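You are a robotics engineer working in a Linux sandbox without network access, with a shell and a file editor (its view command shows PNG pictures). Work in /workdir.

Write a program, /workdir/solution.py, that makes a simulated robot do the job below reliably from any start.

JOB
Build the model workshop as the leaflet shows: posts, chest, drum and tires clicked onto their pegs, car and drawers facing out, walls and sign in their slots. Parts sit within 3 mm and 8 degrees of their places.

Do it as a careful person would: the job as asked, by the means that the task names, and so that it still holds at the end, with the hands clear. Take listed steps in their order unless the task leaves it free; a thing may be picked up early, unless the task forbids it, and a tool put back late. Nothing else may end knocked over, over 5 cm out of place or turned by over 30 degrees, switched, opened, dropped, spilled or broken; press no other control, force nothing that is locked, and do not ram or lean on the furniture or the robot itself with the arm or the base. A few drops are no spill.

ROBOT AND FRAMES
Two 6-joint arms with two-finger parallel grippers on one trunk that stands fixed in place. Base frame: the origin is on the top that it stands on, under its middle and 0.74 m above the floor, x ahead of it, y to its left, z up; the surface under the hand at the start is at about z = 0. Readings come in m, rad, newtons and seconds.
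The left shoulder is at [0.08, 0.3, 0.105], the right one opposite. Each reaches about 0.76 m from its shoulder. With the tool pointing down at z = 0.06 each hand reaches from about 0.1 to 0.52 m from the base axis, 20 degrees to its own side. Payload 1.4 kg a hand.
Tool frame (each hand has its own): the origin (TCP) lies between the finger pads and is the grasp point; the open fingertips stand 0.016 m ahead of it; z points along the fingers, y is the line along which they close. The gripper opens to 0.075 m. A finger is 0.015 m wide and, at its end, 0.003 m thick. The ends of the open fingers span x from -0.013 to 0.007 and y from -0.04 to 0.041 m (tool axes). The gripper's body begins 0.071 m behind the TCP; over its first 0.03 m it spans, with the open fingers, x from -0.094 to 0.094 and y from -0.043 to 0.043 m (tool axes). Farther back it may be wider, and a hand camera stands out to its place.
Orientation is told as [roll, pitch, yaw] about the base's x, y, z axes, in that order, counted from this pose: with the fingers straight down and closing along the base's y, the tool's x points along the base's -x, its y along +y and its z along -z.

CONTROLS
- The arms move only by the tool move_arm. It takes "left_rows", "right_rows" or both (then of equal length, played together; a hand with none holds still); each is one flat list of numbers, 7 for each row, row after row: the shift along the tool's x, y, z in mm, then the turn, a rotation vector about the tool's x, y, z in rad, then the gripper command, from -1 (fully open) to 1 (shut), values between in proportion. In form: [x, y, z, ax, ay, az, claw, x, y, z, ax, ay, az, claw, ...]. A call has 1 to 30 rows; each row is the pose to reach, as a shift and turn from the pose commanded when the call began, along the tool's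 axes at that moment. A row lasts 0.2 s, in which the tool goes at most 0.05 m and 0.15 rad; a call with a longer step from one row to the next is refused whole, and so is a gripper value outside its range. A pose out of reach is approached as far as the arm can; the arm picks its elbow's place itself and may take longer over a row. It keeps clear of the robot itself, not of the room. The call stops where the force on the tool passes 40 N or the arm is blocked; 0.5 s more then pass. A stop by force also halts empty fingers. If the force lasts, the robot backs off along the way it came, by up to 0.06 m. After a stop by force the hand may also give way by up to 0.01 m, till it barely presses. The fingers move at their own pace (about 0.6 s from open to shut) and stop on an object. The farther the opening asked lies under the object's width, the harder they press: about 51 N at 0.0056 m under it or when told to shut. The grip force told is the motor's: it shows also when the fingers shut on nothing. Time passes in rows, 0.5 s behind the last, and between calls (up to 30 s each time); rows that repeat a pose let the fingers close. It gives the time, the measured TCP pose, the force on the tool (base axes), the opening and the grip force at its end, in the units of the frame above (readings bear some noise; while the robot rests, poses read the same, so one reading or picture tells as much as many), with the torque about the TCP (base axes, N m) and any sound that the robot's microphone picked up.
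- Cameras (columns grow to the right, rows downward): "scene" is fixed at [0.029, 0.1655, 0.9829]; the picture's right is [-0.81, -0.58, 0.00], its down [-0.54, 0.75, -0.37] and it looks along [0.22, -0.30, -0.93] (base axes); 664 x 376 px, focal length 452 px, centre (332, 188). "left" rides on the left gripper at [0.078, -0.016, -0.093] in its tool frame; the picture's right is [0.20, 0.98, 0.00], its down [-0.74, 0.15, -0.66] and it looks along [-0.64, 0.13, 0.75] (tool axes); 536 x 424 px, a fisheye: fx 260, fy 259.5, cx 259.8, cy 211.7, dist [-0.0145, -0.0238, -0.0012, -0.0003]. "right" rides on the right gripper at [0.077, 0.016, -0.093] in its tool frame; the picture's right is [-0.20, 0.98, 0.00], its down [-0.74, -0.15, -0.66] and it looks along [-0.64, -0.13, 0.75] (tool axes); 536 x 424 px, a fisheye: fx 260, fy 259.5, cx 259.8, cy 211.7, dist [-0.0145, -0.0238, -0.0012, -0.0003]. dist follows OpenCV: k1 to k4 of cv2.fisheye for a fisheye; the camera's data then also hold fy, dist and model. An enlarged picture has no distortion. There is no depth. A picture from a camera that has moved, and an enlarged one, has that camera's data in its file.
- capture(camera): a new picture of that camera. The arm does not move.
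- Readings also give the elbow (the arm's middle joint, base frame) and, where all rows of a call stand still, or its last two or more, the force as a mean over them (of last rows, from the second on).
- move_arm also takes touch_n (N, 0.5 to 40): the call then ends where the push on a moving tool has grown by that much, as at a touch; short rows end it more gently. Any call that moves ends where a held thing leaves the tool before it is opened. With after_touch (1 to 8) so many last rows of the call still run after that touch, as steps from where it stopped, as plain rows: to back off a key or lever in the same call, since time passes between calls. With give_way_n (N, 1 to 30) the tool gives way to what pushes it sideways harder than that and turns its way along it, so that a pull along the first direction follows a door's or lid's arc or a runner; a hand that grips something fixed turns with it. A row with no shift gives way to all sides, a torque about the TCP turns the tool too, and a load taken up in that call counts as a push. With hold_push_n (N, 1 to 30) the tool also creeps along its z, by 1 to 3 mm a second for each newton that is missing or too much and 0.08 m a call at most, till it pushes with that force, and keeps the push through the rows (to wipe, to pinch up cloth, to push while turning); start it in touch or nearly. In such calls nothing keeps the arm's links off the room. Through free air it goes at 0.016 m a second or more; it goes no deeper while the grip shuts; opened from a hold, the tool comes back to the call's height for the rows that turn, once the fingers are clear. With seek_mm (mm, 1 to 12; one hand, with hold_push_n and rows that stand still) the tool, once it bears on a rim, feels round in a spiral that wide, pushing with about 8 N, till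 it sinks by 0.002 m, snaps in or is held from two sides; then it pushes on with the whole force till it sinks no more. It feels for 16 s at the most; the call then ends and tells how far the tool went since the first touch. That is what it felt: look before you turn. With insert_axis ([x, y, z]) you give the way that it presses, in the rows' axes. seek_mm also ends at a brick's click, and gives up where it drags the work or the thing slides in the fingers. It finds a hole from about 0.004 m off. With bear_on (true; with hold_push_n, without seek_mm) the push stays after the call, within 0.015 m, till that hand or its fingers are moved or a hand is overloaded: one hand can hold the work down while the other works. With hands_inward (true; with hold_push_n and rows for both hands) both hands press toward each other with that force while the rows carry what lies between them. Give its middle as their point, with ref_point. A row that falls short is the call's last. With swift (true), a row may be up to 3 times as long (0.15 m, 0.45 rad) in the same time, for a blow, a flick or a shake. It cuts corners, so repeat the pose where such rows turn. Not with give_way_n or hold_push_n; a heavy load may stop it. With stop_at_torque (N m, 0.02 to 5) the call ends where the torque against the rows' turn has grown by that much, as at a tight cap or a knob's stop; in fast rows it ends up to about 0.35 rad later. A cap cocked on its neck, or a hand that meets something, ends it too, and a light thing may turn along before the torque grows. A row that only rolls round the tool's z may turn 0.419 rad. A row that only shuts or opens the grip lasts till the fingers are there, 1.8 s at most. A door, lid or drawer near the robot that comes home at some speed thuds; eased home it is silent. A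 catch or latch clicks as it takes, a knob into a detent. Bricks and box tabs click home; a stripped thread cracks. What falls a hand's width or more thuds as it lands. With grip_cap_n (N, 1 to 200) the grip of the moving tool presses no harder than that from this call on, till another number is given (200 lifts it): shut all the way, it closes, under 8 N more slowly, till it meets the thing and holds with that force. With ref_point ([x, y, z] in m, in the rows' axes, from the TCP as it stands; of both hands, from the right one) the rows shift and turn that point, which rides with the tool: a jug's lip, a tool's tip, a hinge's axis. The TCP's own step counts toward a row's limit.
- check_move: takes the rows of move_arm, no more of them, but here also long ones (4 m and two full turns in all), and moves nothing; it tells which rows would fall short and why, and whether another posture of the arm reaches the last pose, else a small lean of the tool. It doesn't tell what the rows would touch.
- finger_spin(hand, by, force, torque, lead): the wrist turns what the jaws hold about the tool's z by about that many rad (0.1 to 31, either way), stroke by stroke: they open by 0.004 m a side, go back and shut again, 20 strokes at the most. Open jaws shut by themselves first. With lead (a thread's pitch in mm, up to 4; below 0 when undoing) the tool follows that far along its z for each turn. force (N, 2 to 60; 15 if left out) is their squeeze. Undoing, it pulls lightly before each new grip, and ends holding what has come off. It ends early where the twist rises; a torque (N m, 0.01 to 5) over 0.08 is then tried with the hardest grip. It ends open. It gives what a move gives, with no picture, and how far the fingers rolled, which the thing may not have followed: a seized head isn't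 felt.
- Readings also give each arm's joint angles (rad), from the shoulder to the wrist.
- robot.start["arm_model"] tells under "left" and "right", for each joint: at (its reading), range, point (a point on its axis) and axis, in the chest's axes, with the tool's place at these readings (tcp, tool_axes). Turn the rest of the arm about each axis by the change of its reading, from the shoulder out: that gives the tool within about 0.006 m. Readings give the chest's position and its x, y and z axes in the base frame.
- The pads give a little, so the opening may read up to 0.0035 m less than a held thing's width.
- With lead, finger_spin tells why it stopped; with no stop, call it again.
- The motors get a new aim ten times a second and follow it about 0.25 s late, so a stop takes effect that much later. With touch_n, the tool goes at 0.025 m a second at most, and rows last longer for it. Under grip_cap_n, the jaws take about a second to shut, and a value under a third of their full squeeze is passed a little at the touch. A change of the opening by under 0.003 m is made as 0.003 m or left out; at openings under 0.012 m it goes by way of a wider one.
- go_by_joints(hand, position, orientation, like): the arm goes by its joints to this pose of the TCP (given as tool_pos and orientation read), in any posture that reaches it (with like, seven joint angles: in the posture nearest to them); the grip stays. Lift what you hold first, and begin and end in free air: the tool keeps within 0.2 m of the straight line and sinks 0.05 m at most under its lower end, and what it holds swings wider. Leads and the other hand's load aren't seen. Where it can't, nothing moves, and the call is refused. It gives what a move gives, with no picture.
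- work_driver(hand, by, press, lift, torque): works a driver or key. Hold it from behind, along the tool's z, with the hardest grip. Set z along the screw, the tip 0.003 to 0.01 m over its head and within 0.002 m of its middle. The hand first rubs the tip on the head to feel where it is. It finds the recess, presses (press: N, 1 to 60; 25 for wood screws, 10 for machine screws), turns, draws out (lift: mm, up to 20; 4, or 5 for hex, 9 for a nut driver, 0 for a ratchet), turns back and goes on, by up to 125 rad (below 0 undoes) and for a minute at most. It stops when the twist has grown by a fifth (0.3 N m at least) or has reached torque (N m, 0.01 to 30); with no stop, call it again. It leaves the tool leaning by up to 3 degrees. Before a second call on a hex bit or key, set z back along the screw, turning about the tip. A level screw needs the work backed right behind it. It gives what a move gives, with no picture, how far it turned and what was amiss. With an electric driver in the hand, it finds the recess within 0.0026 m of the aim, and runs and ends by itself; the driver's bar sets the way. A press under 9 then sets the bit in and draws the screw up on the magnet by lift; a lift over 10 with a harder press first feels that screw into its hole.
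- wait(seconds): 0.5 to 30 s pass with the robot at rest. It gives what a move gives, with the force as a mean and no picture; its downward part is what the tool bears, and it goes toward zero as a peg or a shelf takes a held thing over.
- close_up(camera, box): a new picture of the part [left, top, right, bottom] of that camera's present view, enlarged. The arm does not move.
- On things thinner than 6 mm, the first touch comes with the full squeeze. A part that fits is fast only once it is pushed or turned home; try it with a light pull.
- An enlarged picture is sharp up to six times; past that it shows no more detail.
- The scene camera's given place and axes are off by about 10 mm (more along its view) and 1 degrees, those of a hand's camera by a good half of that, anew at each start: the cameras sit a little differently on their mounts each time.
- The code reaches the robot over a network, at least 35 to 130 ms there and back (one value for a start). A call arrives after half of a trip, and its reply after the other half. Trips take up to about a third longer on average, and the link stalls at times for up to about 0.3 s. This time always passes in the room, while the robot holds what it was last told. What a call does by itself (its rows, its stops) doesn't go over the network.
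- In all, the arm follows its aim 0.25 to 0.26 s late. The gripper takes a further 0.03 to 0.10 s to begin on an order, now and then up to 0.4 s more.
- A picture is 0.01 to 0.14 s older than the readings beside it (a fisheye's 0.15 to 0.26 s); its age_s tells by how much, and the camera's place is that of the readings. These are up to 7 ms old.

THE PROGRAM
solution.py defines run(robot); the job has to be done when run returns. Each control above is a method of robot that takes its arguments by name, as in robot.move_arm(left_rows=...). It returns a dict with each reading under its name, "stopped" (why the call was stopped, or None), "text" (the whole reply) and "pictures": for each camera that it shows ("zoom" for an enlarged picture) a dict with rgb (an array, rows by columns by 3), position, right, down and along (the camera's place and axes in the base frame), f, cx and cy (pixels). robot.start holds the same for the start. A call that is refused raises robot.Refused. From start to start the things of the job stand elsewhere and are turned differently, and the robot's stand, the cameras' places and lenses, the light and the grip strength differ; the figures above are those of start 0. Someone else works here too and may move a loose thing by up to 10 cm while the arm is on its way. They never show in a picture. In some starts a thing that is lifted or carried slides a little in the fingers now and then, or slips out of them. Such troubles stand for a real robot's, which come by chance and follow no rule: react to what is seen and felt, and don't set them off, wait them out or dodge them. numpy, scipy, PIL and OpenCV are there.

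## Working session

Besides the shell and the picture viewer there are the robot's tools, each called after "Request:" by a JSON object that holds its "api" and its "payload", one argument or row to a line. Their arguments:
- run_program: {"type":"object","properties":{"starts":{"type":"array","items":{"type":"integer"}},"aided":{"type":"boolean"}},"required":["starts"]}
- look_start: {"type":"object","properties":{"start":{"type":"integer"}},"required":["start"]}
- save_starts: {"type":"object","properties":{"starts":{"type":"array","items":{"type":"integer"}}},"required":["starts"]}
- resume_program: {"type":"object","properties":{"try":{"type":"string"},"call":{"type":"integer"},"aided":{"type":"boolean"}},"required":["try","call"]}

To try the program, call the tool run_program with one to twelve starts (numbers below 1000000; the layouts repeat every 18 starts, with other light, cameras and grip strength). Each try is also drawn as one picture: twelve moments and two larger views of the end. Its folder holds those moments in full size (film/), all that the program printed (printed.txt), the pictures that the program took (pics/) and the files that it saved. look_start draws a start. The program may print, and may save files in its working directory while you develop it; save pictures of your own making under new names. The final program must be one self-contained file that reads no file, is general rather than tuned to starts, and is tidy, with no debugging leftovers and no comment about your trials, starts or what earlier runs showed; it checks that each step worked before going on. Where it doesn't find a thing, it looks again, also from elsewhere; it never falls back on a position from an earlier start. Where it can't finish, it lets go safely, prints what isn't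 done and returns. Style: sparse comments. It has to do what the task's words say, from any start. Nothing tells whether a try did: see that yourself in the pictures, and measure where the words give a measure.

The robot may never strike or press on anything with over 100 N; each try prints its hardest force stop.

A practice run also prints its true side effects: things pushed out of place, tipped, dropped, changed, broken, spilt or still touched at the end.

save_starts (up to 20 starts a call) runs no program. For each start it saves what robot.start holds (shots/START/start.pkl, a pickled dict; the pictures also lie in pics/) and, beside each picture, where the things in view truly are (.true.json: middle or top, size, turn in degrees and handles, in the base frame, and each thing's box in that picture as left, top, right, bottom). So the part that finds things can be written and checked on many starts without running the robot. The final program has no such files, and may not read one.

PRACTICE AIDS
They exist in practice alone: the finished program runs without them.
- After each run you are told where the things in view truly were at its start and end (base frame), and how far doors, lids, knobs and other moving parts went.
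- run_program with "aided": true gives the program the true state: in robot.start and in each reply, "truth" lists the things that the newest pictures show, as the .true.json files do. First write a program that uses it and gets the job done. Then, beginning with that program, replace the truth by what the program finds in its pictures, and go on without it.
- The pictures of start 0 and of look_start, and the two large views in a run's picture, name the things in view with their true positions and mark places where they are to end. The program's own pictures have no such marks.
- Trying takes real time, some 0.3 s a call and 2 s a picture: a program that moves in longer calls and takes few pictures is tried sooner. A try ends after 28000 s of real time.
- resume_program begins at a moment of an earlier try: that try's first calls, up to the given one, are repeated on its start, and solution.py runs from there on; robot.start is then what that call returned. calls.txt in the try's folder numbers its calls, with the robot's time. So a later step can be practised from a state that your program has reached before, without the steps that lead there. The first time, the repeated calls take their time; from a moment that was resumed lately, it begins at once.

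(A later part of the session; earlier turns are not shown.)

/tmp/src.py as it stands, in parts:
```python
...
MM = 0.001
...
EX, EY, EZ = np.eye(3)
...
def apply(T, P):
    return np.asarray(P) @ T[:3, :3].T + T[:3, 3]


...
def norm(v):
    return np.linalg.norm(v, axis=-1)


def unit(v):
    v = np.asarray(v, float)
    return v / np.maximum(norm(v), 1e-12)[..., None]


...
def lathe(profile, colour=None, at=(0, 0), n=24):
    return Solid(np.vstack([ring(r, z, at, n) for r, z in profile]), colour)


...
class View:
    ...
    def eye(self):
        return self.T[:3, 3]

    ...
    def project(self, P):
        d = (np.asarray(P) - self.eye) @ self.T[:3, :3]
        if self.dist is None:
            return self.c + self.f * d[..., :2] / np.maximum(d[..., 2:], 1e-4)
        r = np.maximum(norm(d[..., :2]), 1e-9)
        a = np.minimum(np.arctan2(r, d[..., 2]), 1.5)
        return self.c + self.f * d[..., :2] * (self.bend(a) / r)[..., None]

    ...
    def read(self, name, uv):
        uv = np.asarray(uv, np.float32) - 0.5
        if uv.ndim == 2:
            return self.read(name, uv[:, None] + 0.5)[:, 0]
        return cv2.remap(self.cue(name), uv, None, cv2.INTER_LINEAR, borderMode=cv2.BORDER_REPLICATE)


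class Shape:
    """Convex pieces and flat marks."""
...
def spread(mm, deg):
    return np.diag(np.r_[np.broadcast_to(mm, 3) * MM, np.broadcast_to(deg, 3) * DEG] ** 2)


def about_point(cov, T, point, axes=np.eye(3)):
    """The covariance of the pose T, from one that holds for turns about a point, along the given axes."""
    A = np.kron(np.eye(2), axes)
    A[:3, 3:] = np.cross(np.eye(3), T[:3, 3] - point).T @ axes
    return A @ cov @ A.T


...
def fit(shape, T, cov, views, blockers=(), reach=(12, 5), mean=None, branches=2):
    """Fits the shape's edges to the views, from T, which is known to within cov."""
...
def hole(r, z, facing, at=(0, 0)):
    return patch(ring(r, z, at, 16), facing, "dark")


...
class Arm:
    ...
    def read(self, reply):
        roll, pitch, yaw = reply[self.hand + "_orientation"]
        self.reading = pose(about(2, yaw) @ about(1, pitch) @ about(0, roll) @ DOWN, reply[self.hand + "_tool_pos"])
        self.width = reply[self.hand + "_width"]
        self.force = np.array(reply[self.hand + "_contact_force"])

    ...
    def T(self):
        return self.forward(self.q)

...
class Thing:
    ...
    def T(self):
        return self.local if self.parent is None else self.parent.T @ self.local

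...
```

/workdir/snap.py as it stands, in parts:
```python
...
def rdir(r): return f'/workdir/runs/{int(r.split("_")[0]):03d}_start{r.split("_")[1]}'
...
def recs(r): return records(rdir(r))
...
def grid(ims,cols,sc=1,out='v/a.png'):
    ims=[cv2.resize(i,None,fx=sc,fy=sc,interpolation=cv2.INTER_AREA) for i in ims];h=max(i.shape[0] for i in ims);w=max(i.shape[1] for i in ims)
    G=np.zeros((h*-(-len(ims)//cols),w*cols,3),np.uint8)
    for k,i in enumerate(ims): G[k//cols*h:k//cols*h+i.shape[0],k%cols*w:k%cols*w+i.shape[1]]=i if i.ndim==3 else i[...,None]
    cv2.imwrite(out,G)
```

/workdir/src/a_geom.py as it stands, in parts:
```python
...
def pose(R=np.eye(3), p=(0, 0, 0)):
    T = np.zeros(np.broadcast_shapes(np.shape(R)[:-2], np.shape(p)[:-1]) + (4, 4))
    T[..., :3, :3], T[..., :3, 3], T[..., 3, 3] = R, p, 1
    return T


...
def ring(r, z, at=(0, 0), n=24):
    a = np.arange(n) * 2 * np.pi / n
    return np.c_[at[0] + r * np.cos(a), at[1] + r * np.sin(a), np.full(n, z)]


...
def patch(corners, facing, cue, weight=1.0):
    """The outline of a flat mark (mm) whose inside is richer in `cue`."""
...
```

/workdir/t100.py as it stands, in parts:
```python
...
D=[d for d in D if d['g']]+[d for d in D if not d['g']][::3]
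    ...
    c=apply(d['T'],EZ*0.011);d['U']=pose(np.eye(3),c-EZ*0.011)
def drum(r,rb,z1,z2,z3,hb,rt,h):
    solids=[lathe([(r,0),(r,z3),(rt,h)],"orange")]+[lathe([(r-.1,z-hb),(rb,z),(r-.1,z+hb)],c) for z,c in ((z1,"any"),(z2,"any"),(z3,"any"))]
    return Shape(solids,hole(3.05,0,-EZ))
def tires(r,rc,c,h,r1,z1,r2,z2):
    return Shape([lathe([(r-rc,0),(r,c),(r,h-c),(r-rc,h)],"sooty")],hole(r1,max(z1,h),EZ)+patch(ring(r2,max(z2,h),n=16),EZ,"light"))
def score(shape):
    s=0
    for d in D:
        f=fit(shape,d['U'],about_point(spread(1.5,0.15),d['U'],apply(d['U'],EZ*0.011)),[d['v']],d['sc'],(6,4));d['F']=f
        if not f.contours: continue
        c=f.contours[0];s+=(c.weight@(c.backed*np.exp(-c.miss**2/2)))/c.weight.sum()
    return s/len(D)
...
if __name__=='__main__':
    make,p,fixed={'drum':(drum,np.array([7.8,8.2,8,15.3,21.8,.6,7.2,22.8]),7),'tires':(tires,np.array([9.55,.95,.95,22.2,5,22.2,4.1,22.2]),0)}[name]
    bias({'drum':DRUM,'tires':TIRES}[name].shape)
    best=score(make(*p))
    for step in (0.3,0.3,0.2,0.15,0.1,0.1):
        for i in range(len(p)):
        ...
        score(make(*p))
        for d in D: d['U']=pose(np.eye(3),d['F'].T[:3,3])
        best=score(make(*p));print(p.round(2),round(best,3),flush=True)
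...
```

View /workdir/v/a.png

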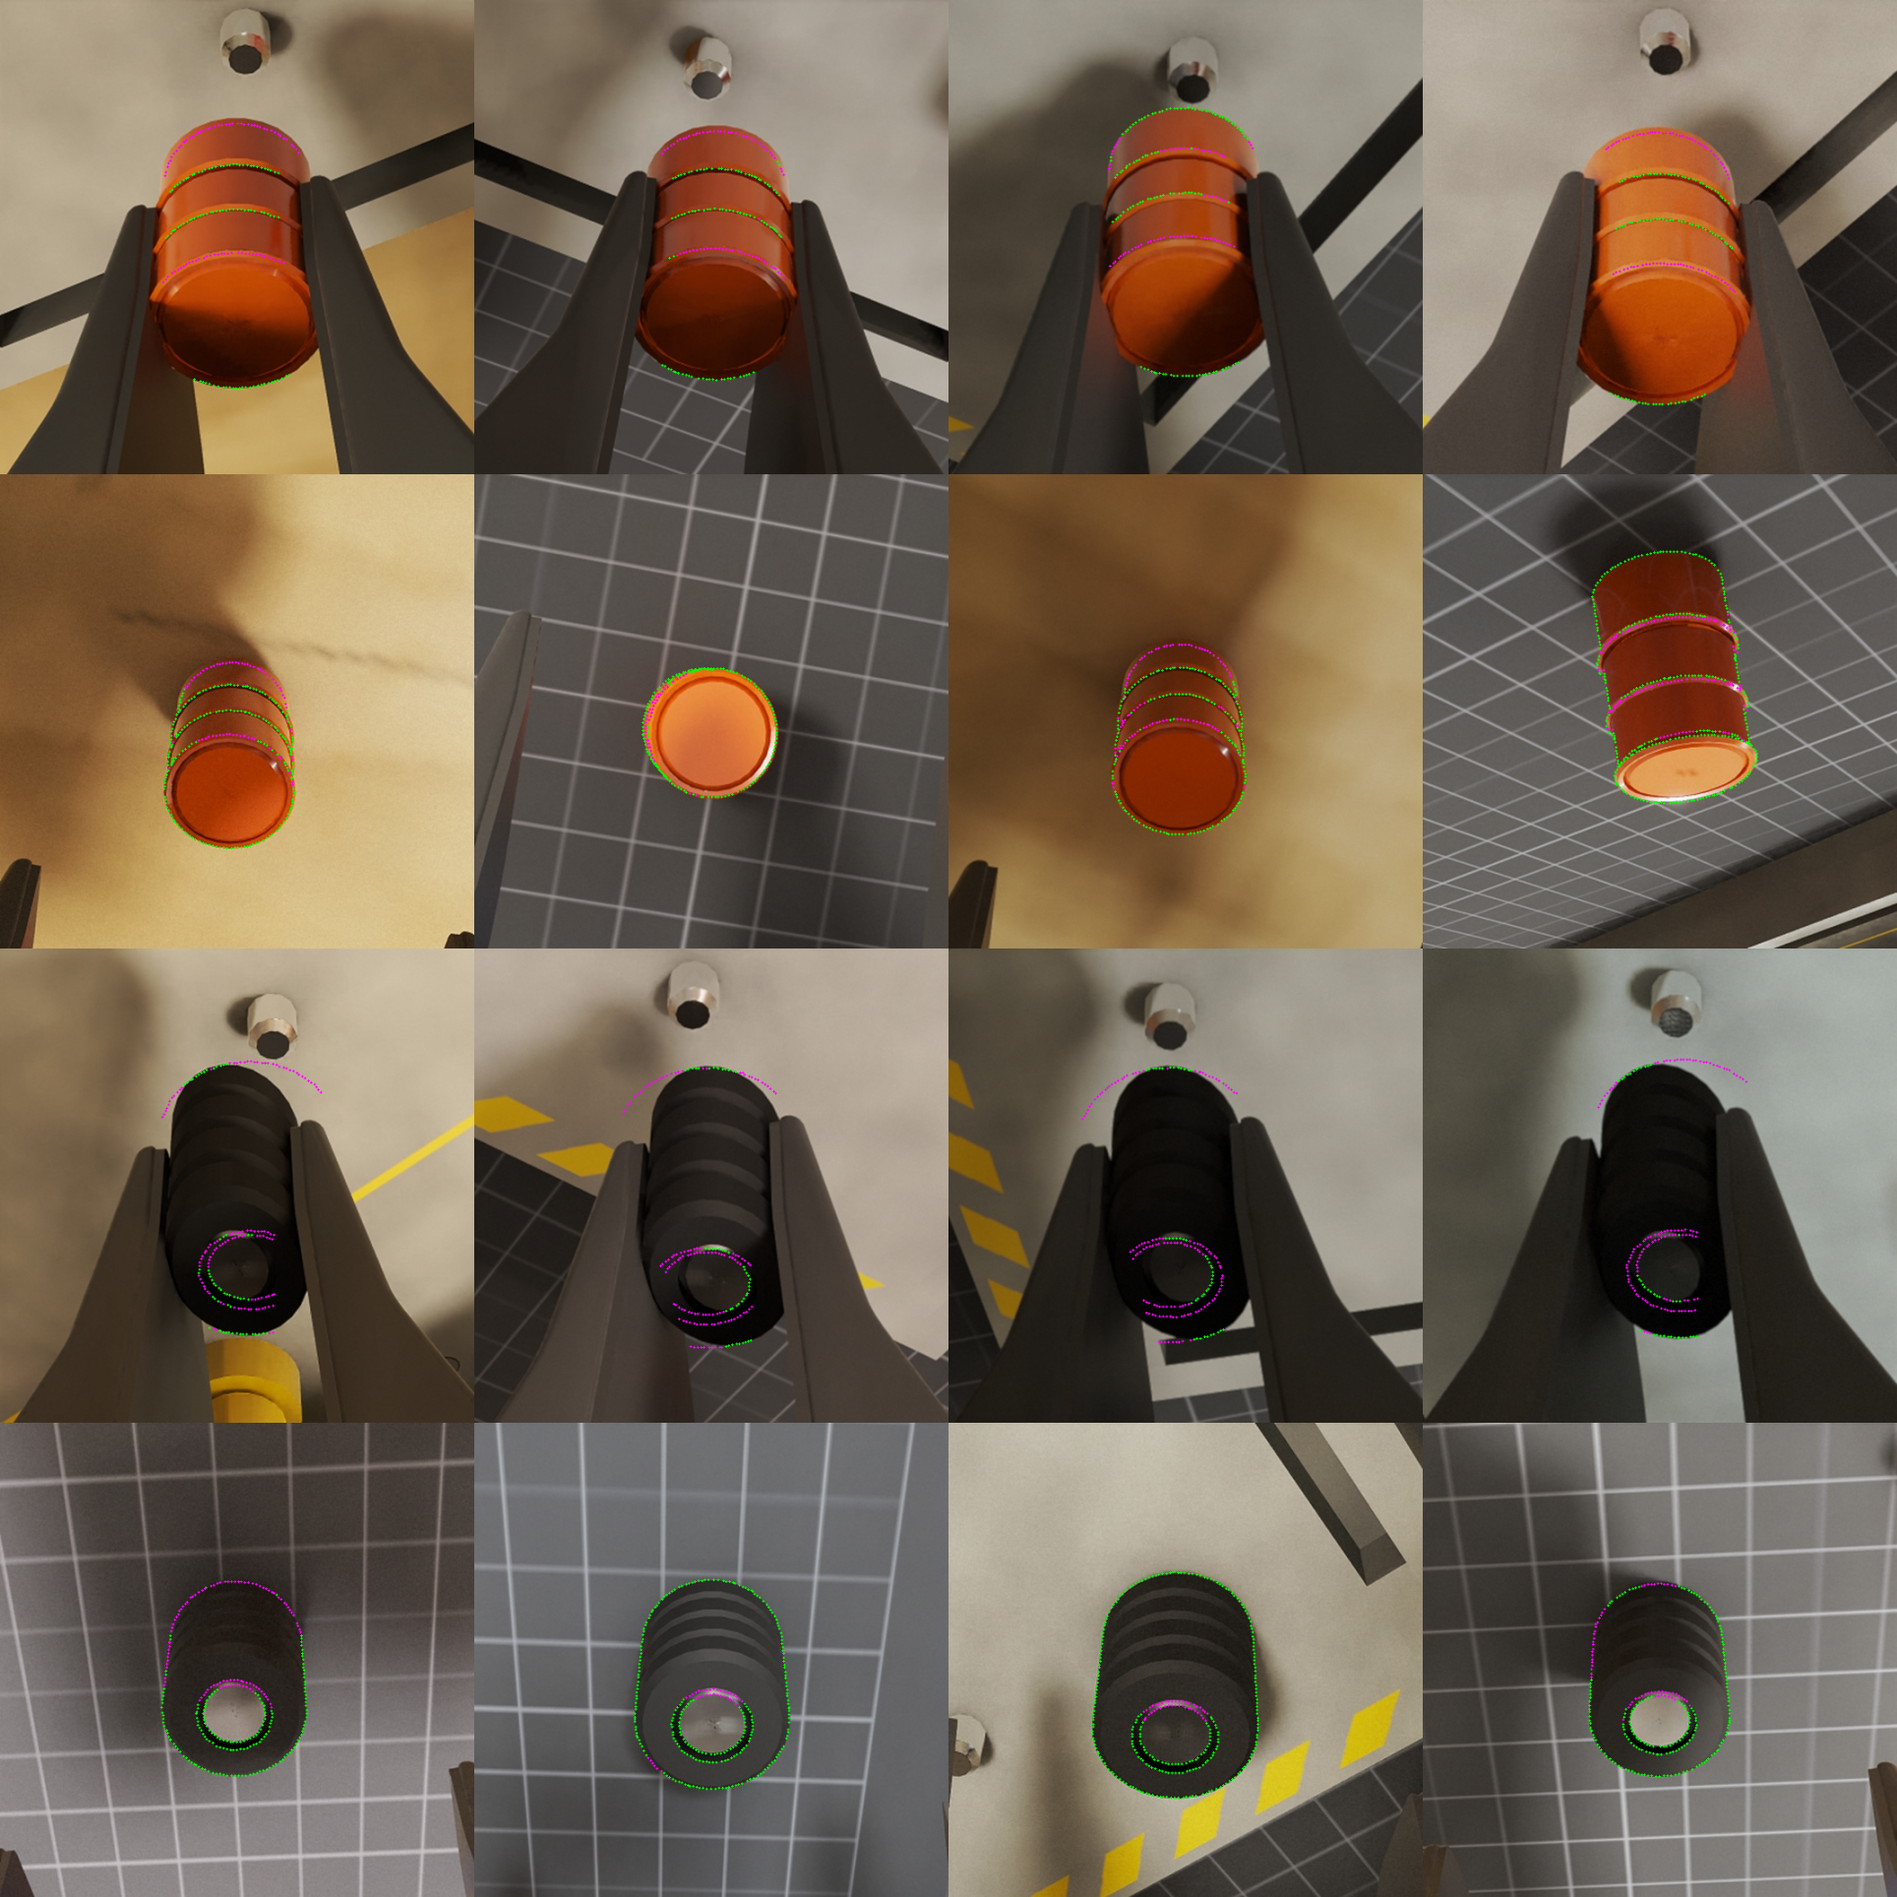

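```bash
cd /workdir && sed -i "s/np.array(\[7.8,8.2,8,15.3,21.8,.6,7.2,22.8\]),7)/np.array([7.5,8.1,8.5,15.7,22.2,.6,6.7,23]),0)/" t100.py; ./py t100.py drum; cat > t101.py <<'E'
from snap import *
for r in ('28_72','28_73','28_77','28_80'):
    R=recs(r);n=next(n for n,(nm,k,x) in enumerate(R) if k and k.get('grip_cap_n')==25);h='left' if 'left_rows' in R[n][1] else 'right'
    print(r,n,[(round(x['clock']-R[n][2]['clock']),round(x[h+'_width']*1000,1),round(x[h+'_gripper_force'])) for nm,k,x in R[n:n+16] if nm=='move_arm'])
    print([l.split('share')[1][:60] for l in open(rdir(r)+'/log.txt') if 'gauge tires' in l][:5])
E
./py t101.py
```

```text
share,pitch,dxyz,z-true [ 0.81  4.03 -0.61 -0.06  0.33 -0.68] [0.07 2.43 1.29 0.37 2.31 1.57] [-0.9 -0.8 -0.7 -0.2 -0.2 -0.1  0.2  0.3  2.8  3.5  3.7  4.   4.3  4.4  4.4  4.6  4.6  4.8  4.8  5.1  5.4  6.   6. ]
[ 7.5  8.4  8.5 16.  22.5  0.9  6.7 23. ] 0.557
[ 7.5  8.4  8.5 16.  22.2  1.2  6.4 22.7] 0.56
[ 7.5  8.4  8.7 16.  22.2  1.2  6.4 22.7] 0.568
[ 7.5  8.4  8.7 16.  22.2  1.2  6.4 22.7] 0.57
[ 7.5  8.4  8.7 16.  22.2  1.2  6.4 22.7] 0.569
[ 7.5  8.4  8.7 16.  22.3  1.1  6.4 22.7] 0.568
share,pitch,dxyz,z-true [ 0.79  4.05  0.55  0.11 -1.07  0.82] [0.08 1.91 1.32 0.45 1.84 1.86] [-0.1 -0.   0.   0.9  0.9  3.2  3.3  3.6  3.9  3.9  4.   4.   4.2  4.2  4.3  4.4  4.9  4.9  5.1  5.5  5.6  5.8  6.6]
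28_72 379 [(0, 12.5, 24), (2, 12.5, 23), (5, 12.5, 23), (9, 18.0, 26), (11, 18.0, 26), (12, 18.0, 26), (13, 18.0, 27), (14, 18.0, 26)]
[' 0.25 n 43 [-3.71 -0.11  5.11  0.1  -4.92 -0.13] 2\n', ' 0.30 n 46 [ 0.22  0.49  0.06 -0.14 -0.68 -0.04] 5\n', ' 0.58 n 158 [ 1.34  0.33 -0.74  0.5  -1.36  0.21] 2\n', ' 0.58 n 159 [-0.05 -0.02 -0.33  0.23  0.02 -0.  ] 1\n', ' 0.58 n 159 [ 0.2  -0.01  0.28 -0.1  -0.04 -0.04] 1\n']
28_73 361 [(0, 12.7, 22), (2, 12.7, 22), (7, 12.7, 22), (11, 18.1, 27), (12, 18.1, 28), (14, 18.1, 27), (15, 18.1, 28), (17, 18.1, 26), (18, 18.1, 27)]
[' 0.31 n 41 [-4.2  -0.03  2.95  0.25 -3.27  0.05] 2\n', ' 0.34 n 44 [-0.79  0.31 -0.74 -0.22 -2.14 -0.18] 5\n', ' 0.58 n 144 [ 0.52  0.25 -2.03  0.85 -2.41  0.2 ] 2\n', ' 0.60 n 152 [-0.28  0.17  0.14  0.15 -0.06  0.  ] 1\n', ' 0.59 n 151 [-0.04 -0.04 -0.2   0.01  0.07 -0.02] 1\n']
28_77 372 [(0, 13.6, 20), (2, 13.6, 21), (5, 13.6, 20), (9, 18.0, 25), (11, 18.0, 25), (12, 18.0, 25), (13, 18.0, 26), (15, 18.0, 26), (16, 18.0, 26)]
[' 0.31 n 60 [ 0.32  0.13  0.35 -0.09 -2.91 -0.08] 2\n', ' 0.33 n 55 [ 0.37  0.22  0.21  0.   -3.05  0.03] 5\n', ' 0.62 n 145 [ 1.58  0.04 -0.32  0.62 -3.34  0.14] 2\n', ' 0.63 n 146 [-0.08 -0.09  0.14  0.   -0.02 -0.02] 1\n', ' 0.62 n 147 [ 0.11  0.21 -0.25 -0.02 -0.07  0.04] 1\n']
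28_80 364 [(0, 12.7, 23), (2, 12.6, 23), (5, 12.6, 23), (9, 17.5, 26), (11, 17.8, 27), (12, 17.8, 28), (13, 17.8, 28), (14, 17.8, 28), (15, 17.8, 28)]
[' 0.27 n 43 [-3.31 -0.03  4.11 -0.05 -4.26  0.01] 2\n', ' 0.30 n 39 [-1.71  0.42  2.08 -0.12 -3.09  0.2 ] 5\n', ' 0.60 n 145 [ 0.52 -0.13 -0.64  1.09 -2.91  0.12] 2\n', ' 0.59 n 145 [ 0.09  0.48 -0.36 -0.07 -0.07  0.21] 1\n', ' 0.60 n 149 [ 0.06 -0.07 -0.07  0.03  0.07  0.21] 1\n']
```

```bash
cd /workdir && cat > t102.py <<'E'
import sys;sys.argv=['','drum']
from t100 import *
# profile of edge strength along the apex line, in mm of z for front arcs at r=7.8, with the bottom silhouette as zero
import cv2
ims=[]
for d in D[:4]+D[-1:]+[x for x in D if not x['g'] and abs(unit(x['v'].eye-x['U'][:3,3])[2])<0.7][:3]:
    v=d['v'];sh=Shape([lathe([(7.8,0),(7.8,22)],"orange"),lathe([(7.7,21.4),(8.2,22),(7.7,22.6)],"orange")],[],0)
    f=fit(sh,d['U'],about_point(spread(2,0.15),d['U'],apply(d['U'],EZ*0.011)),[v],d['sc'],(8,4))
    print(d['r'],d['g'],round(f.share,2),(apply(f.T,EZ*.0115)-d['t']['centre'])/MM,(f.T[:3,3]-d['prior'][:3,3])/MM)
    u=v.project(apply(f.T,EZ*.011));s=v.f[0]/norm(f.T[:3,3]-v.eye)*0.017;k=480/s/2*1.0
    M=np.array([[k,0,240-u[0]*k],[0,k,240-u[1]*k]]);im=cv2.warpAffine(np.uint8(v.rgb[...,::-1]*255),M,(480,480),flags=cv2.INTER_CUBIC)
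    e=unit((v.eye-f.T[:3,3])*[1,1,0])
    for z in range(0,24):
        p=(v.project(f.T[:3,3]+e*0.0082+z*MM*EZ)-0.5)*k+M[:,2];cv2.line(im,(int(p[0])-(8 if z%5==0 else 3),int(round(p[1]))),(int(p[0]),int(round(p[1]))),(255,255,255),1)
    for p in (v.project(apply(f.T,f.contours[0].local))-0.5)*k+M[:,2]: im[int(round(p[1]))%480,int(round(p[0]))%480]=(0,255,0)
    ims.append(im)
from snap import grid
grid(ims,4)
E
./py t102.py
```

```text
27_60 True 0.8 [0.901 0.901 0.205] [ 0.99  -0.467  0.954]
27_61 True 0.72 [-0.441 -0.031 -0.595] [-1.166 -0.454  2.428]
27_62 True 0.87 [-2.241  1.338  3.518] [-0.94   1.412  1.677]
27_63 True 0.94 [2.216 1.765 3.596] [1.831 1.455 6.323]
28_83 False 0.81 [ 0.614 -3.855  1.404] [-6.402 -9.852  0.904]
27_66 False 0.65 [-3.482  0.323  3.158] [-1.48   0.323  3.658]
28_83 False 0.81 [ 0.614 -3.855  1.404] [-6.402 -9.852  0.904]
```

View /workdir/v/a.png

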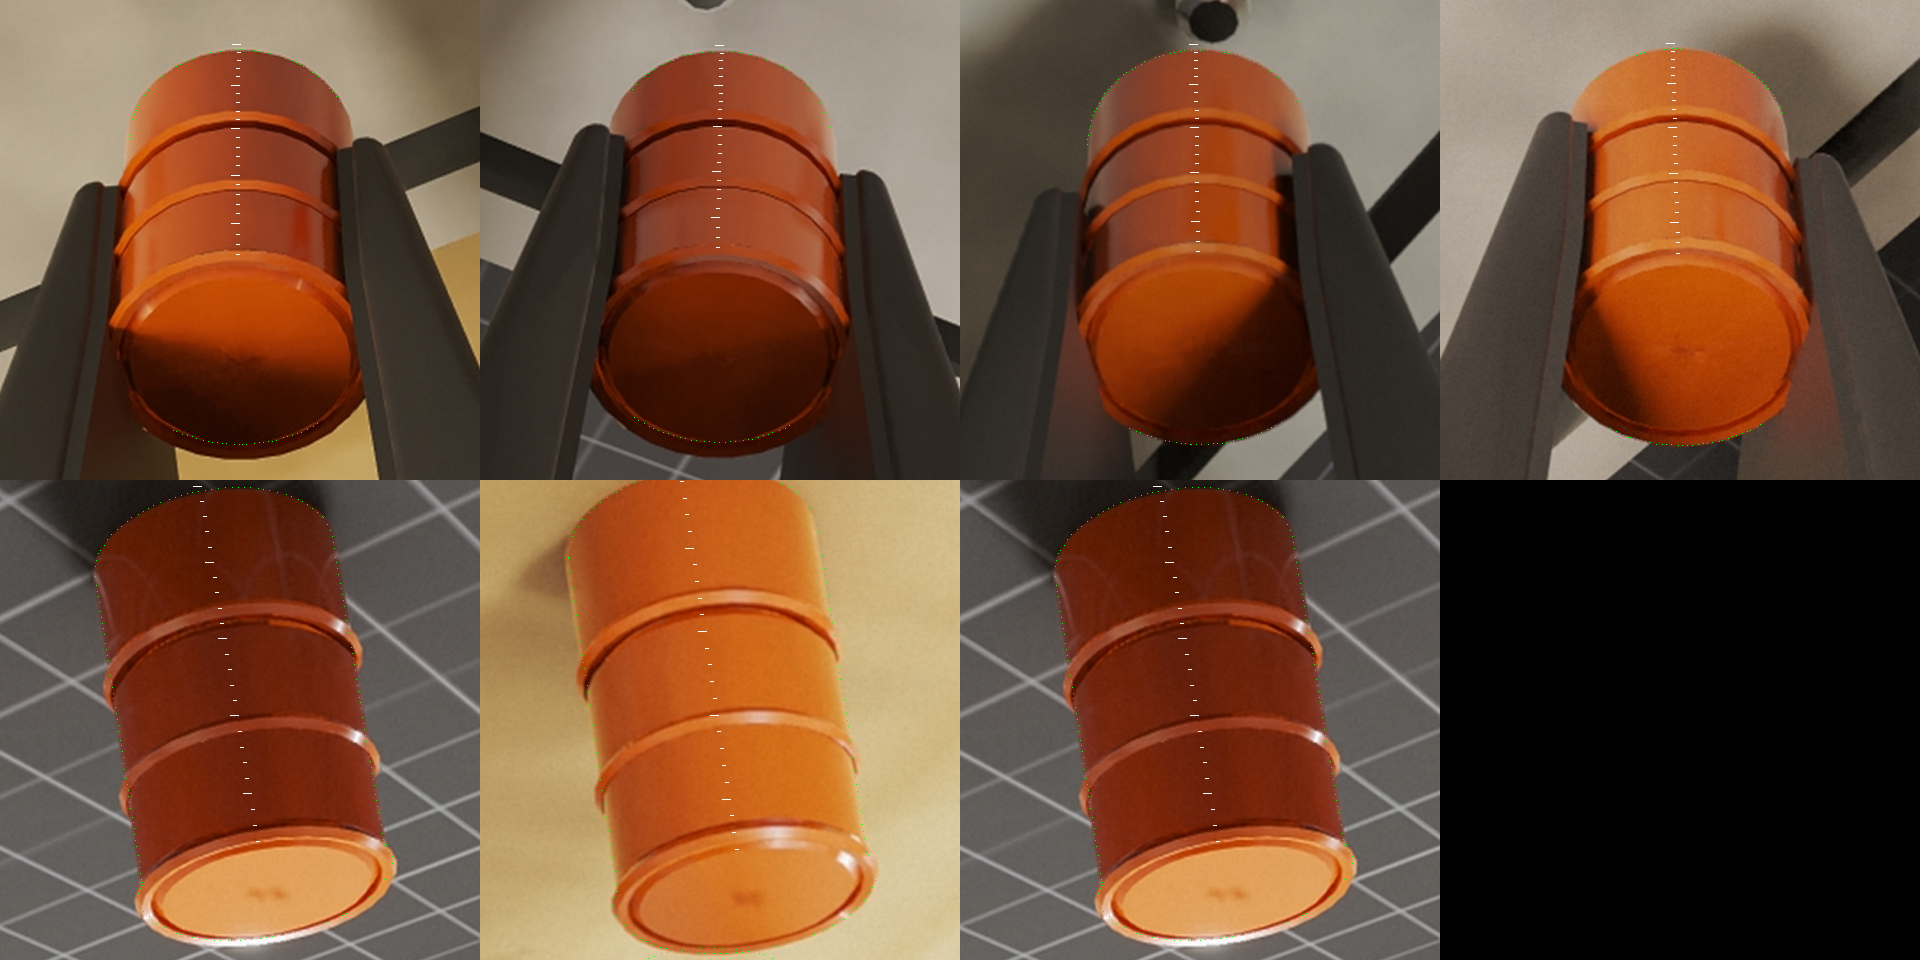

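```bash
cd /workdir && sed -n 160,175p src/a_geom.py; ./py - <<'E'
s=open('t100.py').read()
a=s.index('def drum(');b=s.index('def tires(')
s=s[:a]+'''def drum(r,rb,z1,z2,z3,h,r1,r2):
    solids=[lathe([(r,0),(r,z3)],"orange"),lathe([(rb-.4,z3-.5),(rb,z3),(rb-.4,h)],"orange")]
    marks=hole(3.05,0,-EZ)+hole(r2,h,EZ)+patch(ring(r1,h,n=24),EZ,"light")
    for z in (z1,z2):
        marks+=[(a,b,-EZ,out,"dark",0.7) for a,b,out,*_ in patch(ring(r+.1,z,n=24),EZ,"")]
    return Shape(solids,marks,0)
'''+s[b:]
s=s.replace("[7.5,8.1,8.5,15.7,22.2,.6,6.7,23]","[7.6,8.2,8.5,15.3,22.4,22.9,6.7,7.2]").replace("(0.3,0.3,0.2,0.15,0.1,0.1)","(0.3,0.3,0.2,0.2,0.15,0.1,0.1)").replace("d['sc'],(6,4));d['F']","d['sc'],(9,4));d['F']").replace("for d in D: d['U']=pose(np.eye(3),d['F'].T[:3,3])","pass")
open('t100.py','w').write(s)
E
./py t100.py drum
```

```text
def patch(corners, facing, cue, weight=1.0):
    """The outline of a flat mark (mm) whose inside is richer in `cue`."""
    P = np.asarray(corners, float) * MM
    out = []
    for a, b in zip(P, np.roll(P, -1, 0)):
        away = unit(np.cross(b - a, facing))
        away *= np.sign(away @ (a - P.mean(0)))
        out.append((a, b, away, np.asarray(facing, float), cue, weight))
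    return out


def lacking(marks):
    """The same marks, with their inside poorer in the cue."""
    return [(a, b, -away, *rest) for a, b, away, *rest in marks]
share,pitch,dxyz,z-true [ 0.81  3.98 -0.61 -0.19  0.31 -0.74] [0.09 2.22 1.34 0.37 2.33 1.53] [-0.8 -0.8 -0.7 -0.3 -0.2  0.2  0.3  2.4  3.3  3.4  3.6  4.   4.1  4.1  4.1  4.2  4.4  4.8  4.8  4.9  5.1  5.2  5.8]
[ 7.6  8.2  8.5 15.6 22.4 23.2  6.7  7.5] 0.455
[ 7.6  8.5  8.5 15.6 22.1 23.2  7.   7.5] 0.494
[ 7.6  8.5  8.5 15.8 22.3 23.2  6.8  7.5] 0.511
[ 7.6  8.5  8.5 15.8 22.3 23.2  6.8  7.5] 0.511
[ 7.6  8.5  8.5 15.8 22.3 23.2  6.8  7.5] 0.511
[ 7.6  8.5  8.5 15.8 22.3 23.2  6.9  7.5] 0.511
[ 7.6  8.5  8.5 15.7 22.3 23.2  6.9  7.5] 0.514
share,pitch,dxyz,z-true [ 0.6  -0.04  0.39  0.05 -2.04  1.08] [0.05 0.95 1.58 0.39 2.77 0.7 ] [-2.1 -1.6 -1.4 -1.1 -0.5 -0.3 -0.3 -0.2 -0.2 -0.1 -0.1 -0.   0.4  0.4  0.5  0.5  0.7  0.8  0.8  1.1  1.3  1.5  1.6]
```

View /workdir/v/drum.png

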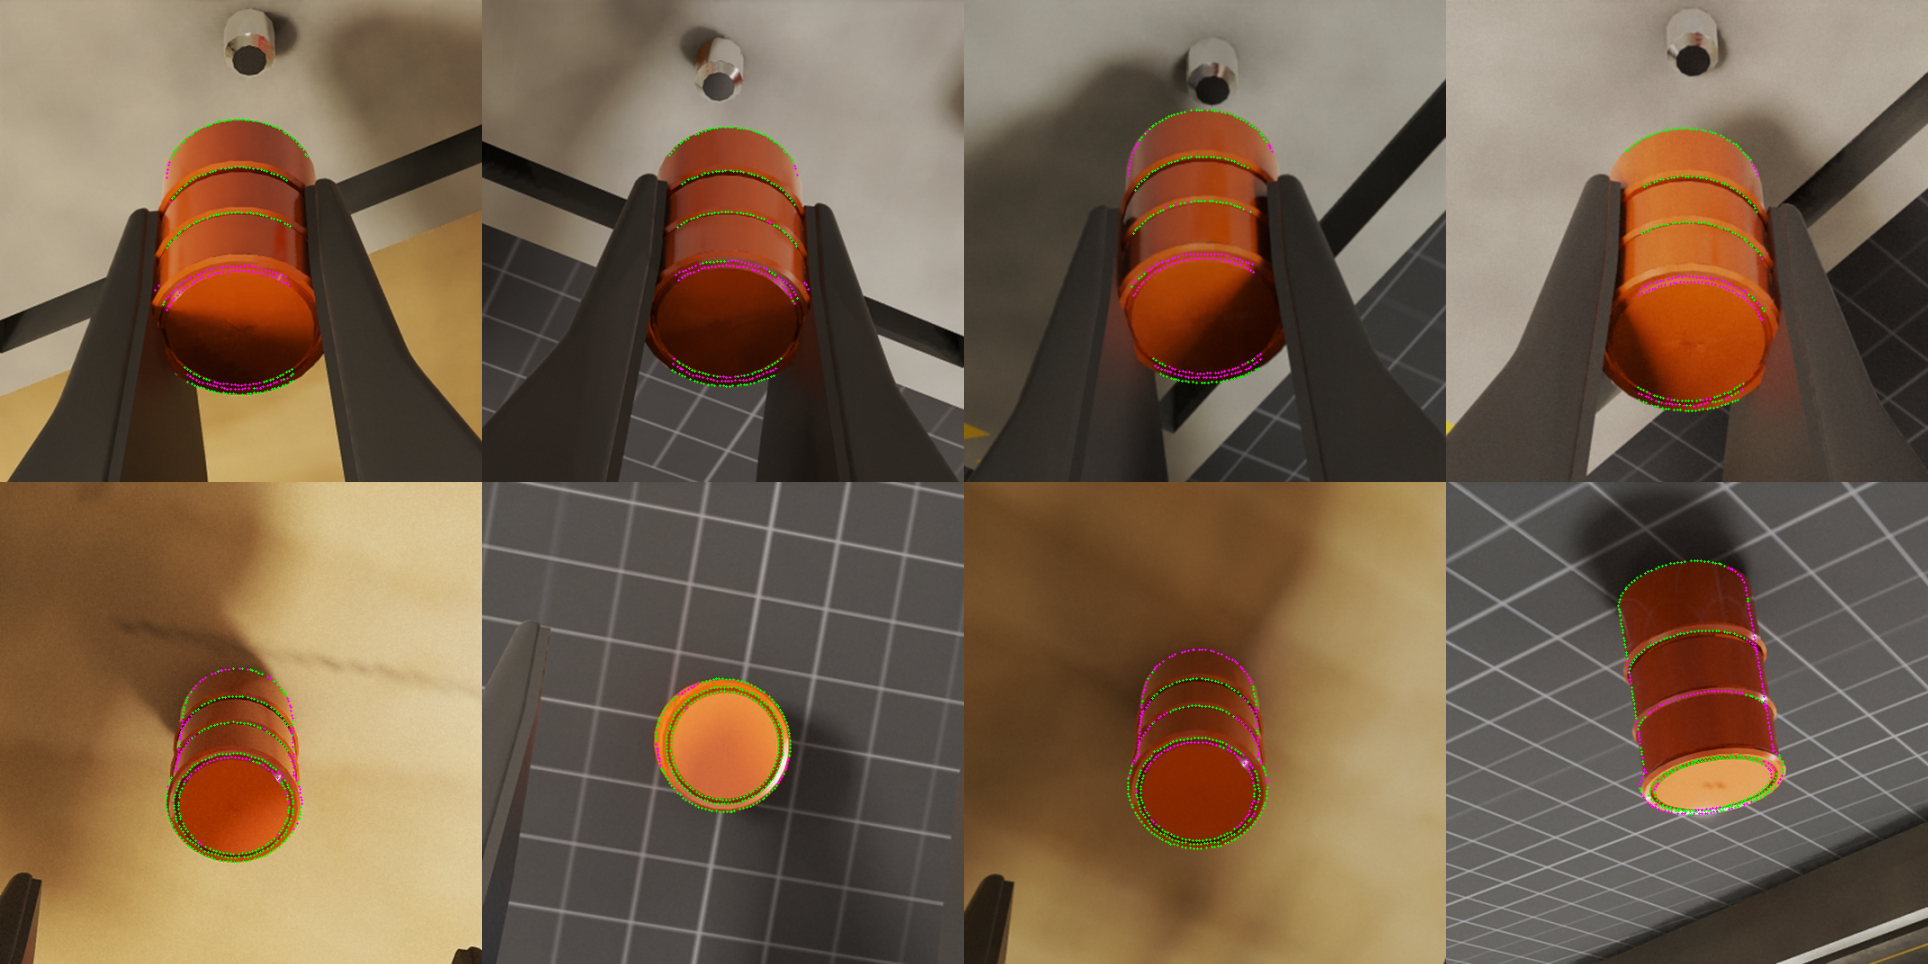

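```bash
cd /workdir && ls && wc -l src/*.py && cat build.sh && cat ed.py
```

```text
__pycache__
ba.py
bak
bench.py
build.sh
cal1.pkl
cal2.pkl
cal3.pkl
cal4.pkl
cal5.pkl
chestfront.pkl
dev.py
e1.py
e2.py
e3.py
e4.py
e5.py
e6.py
e7.py
ed.py
errs.py
exp
fake.py
ins.py
lg.sh
lib0.py
meas.py
mksnap.py
mont.py
ov.py
p1.py
pics
py
raw.py
rc.py
refine.py
rep.py
replay.py
res.py
round.pkl
runs
shots
signface.pkl
sm.sh
snap.py
solution.py
src
start0
t1.py
t10.py
t100.py
t101.py
t102.py
t11.py
t12.py
t13.py
t14.py
t15.py
t16.py
t17.py
t18.py
t19.py
t2.py
t20.py
t21.py
t22.py
t23.py
t24.py
t25.py
t26.py
t27.py
t28.py
t29.py
t3.py
t30.py
t31.py
t32.py
t33.py
t34.py
t35.py
t36.py
t37.py
t38.py
t39.py
t4.py
t40.py
t41.py
t42.py
t43.py
t44.py
t45.py
t46.py
t47.py
t48.py
t49.py
t5.py
t50.py
t51.py
t52.py
t53.py
t54.py
t55.py
t56.py
t57.py
t58.py
t59.py
t6.py
t60.py
t61.py
t62.py
t63.py
t64.py
t65.py
t66.py
t67.py
t68.py
t69.py
t7.py
t70.py
t71.py
t72.py
t73.py
t74.py
t75.py
t76.py
t77.py
t78.py
t79.py
t8.py
t80.py
t81.py
t82.py
t83.py
t84.py
t85.py
t86.py
t87.py
t88.py
t89.py
t9.py
t90.py
t91.py
t92.py
t93.py
t94.py
t95.py
t96.py
t97.py
t98.py
t99.py
tr.py
tt.py
v
views.pkl
w1.py
w2.py
w3.py
   206 src/a_geom.py
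   157 src/b_arm.py
   325 src/c_vision.py
   214 src/d_parts.py
   200 src/e_motion.py
   126 src/f_calib.py
   151 src/g_cell.py
   152 src/h_plan.py
   545 src/i_find.py
   409 src/j_hands.py
   196 src/k_job.py
    77 src/z_debug.py
  2758 total
#!/bin/bash
# build.sh            -> final program;  build.sh dev [extra files] -> with the debugging layer
cd /workdir
if [ "$1" = dev ]; then shift; cat src/[a-y]_*.py src/z_debug.py "$@" > solution.py; else cat src/[a-y]_*.py | grep -v '^ *\(LOG\|SHOW\)(' > solution.py; fi
python3 -m py_compile solution.py && wc -l solution.py
def sub(f,a,b,n=1):
    f=f if '/' in f else [x for x in __import__('glob').glob('/workdir/src/'+f+'_*.py')][0]
    s=open(f).read();assert s.count(a)>=1,(f,a);open(f,'w').write(s.replace(a,b) if n==0 else s.replace(a,b,n))
```

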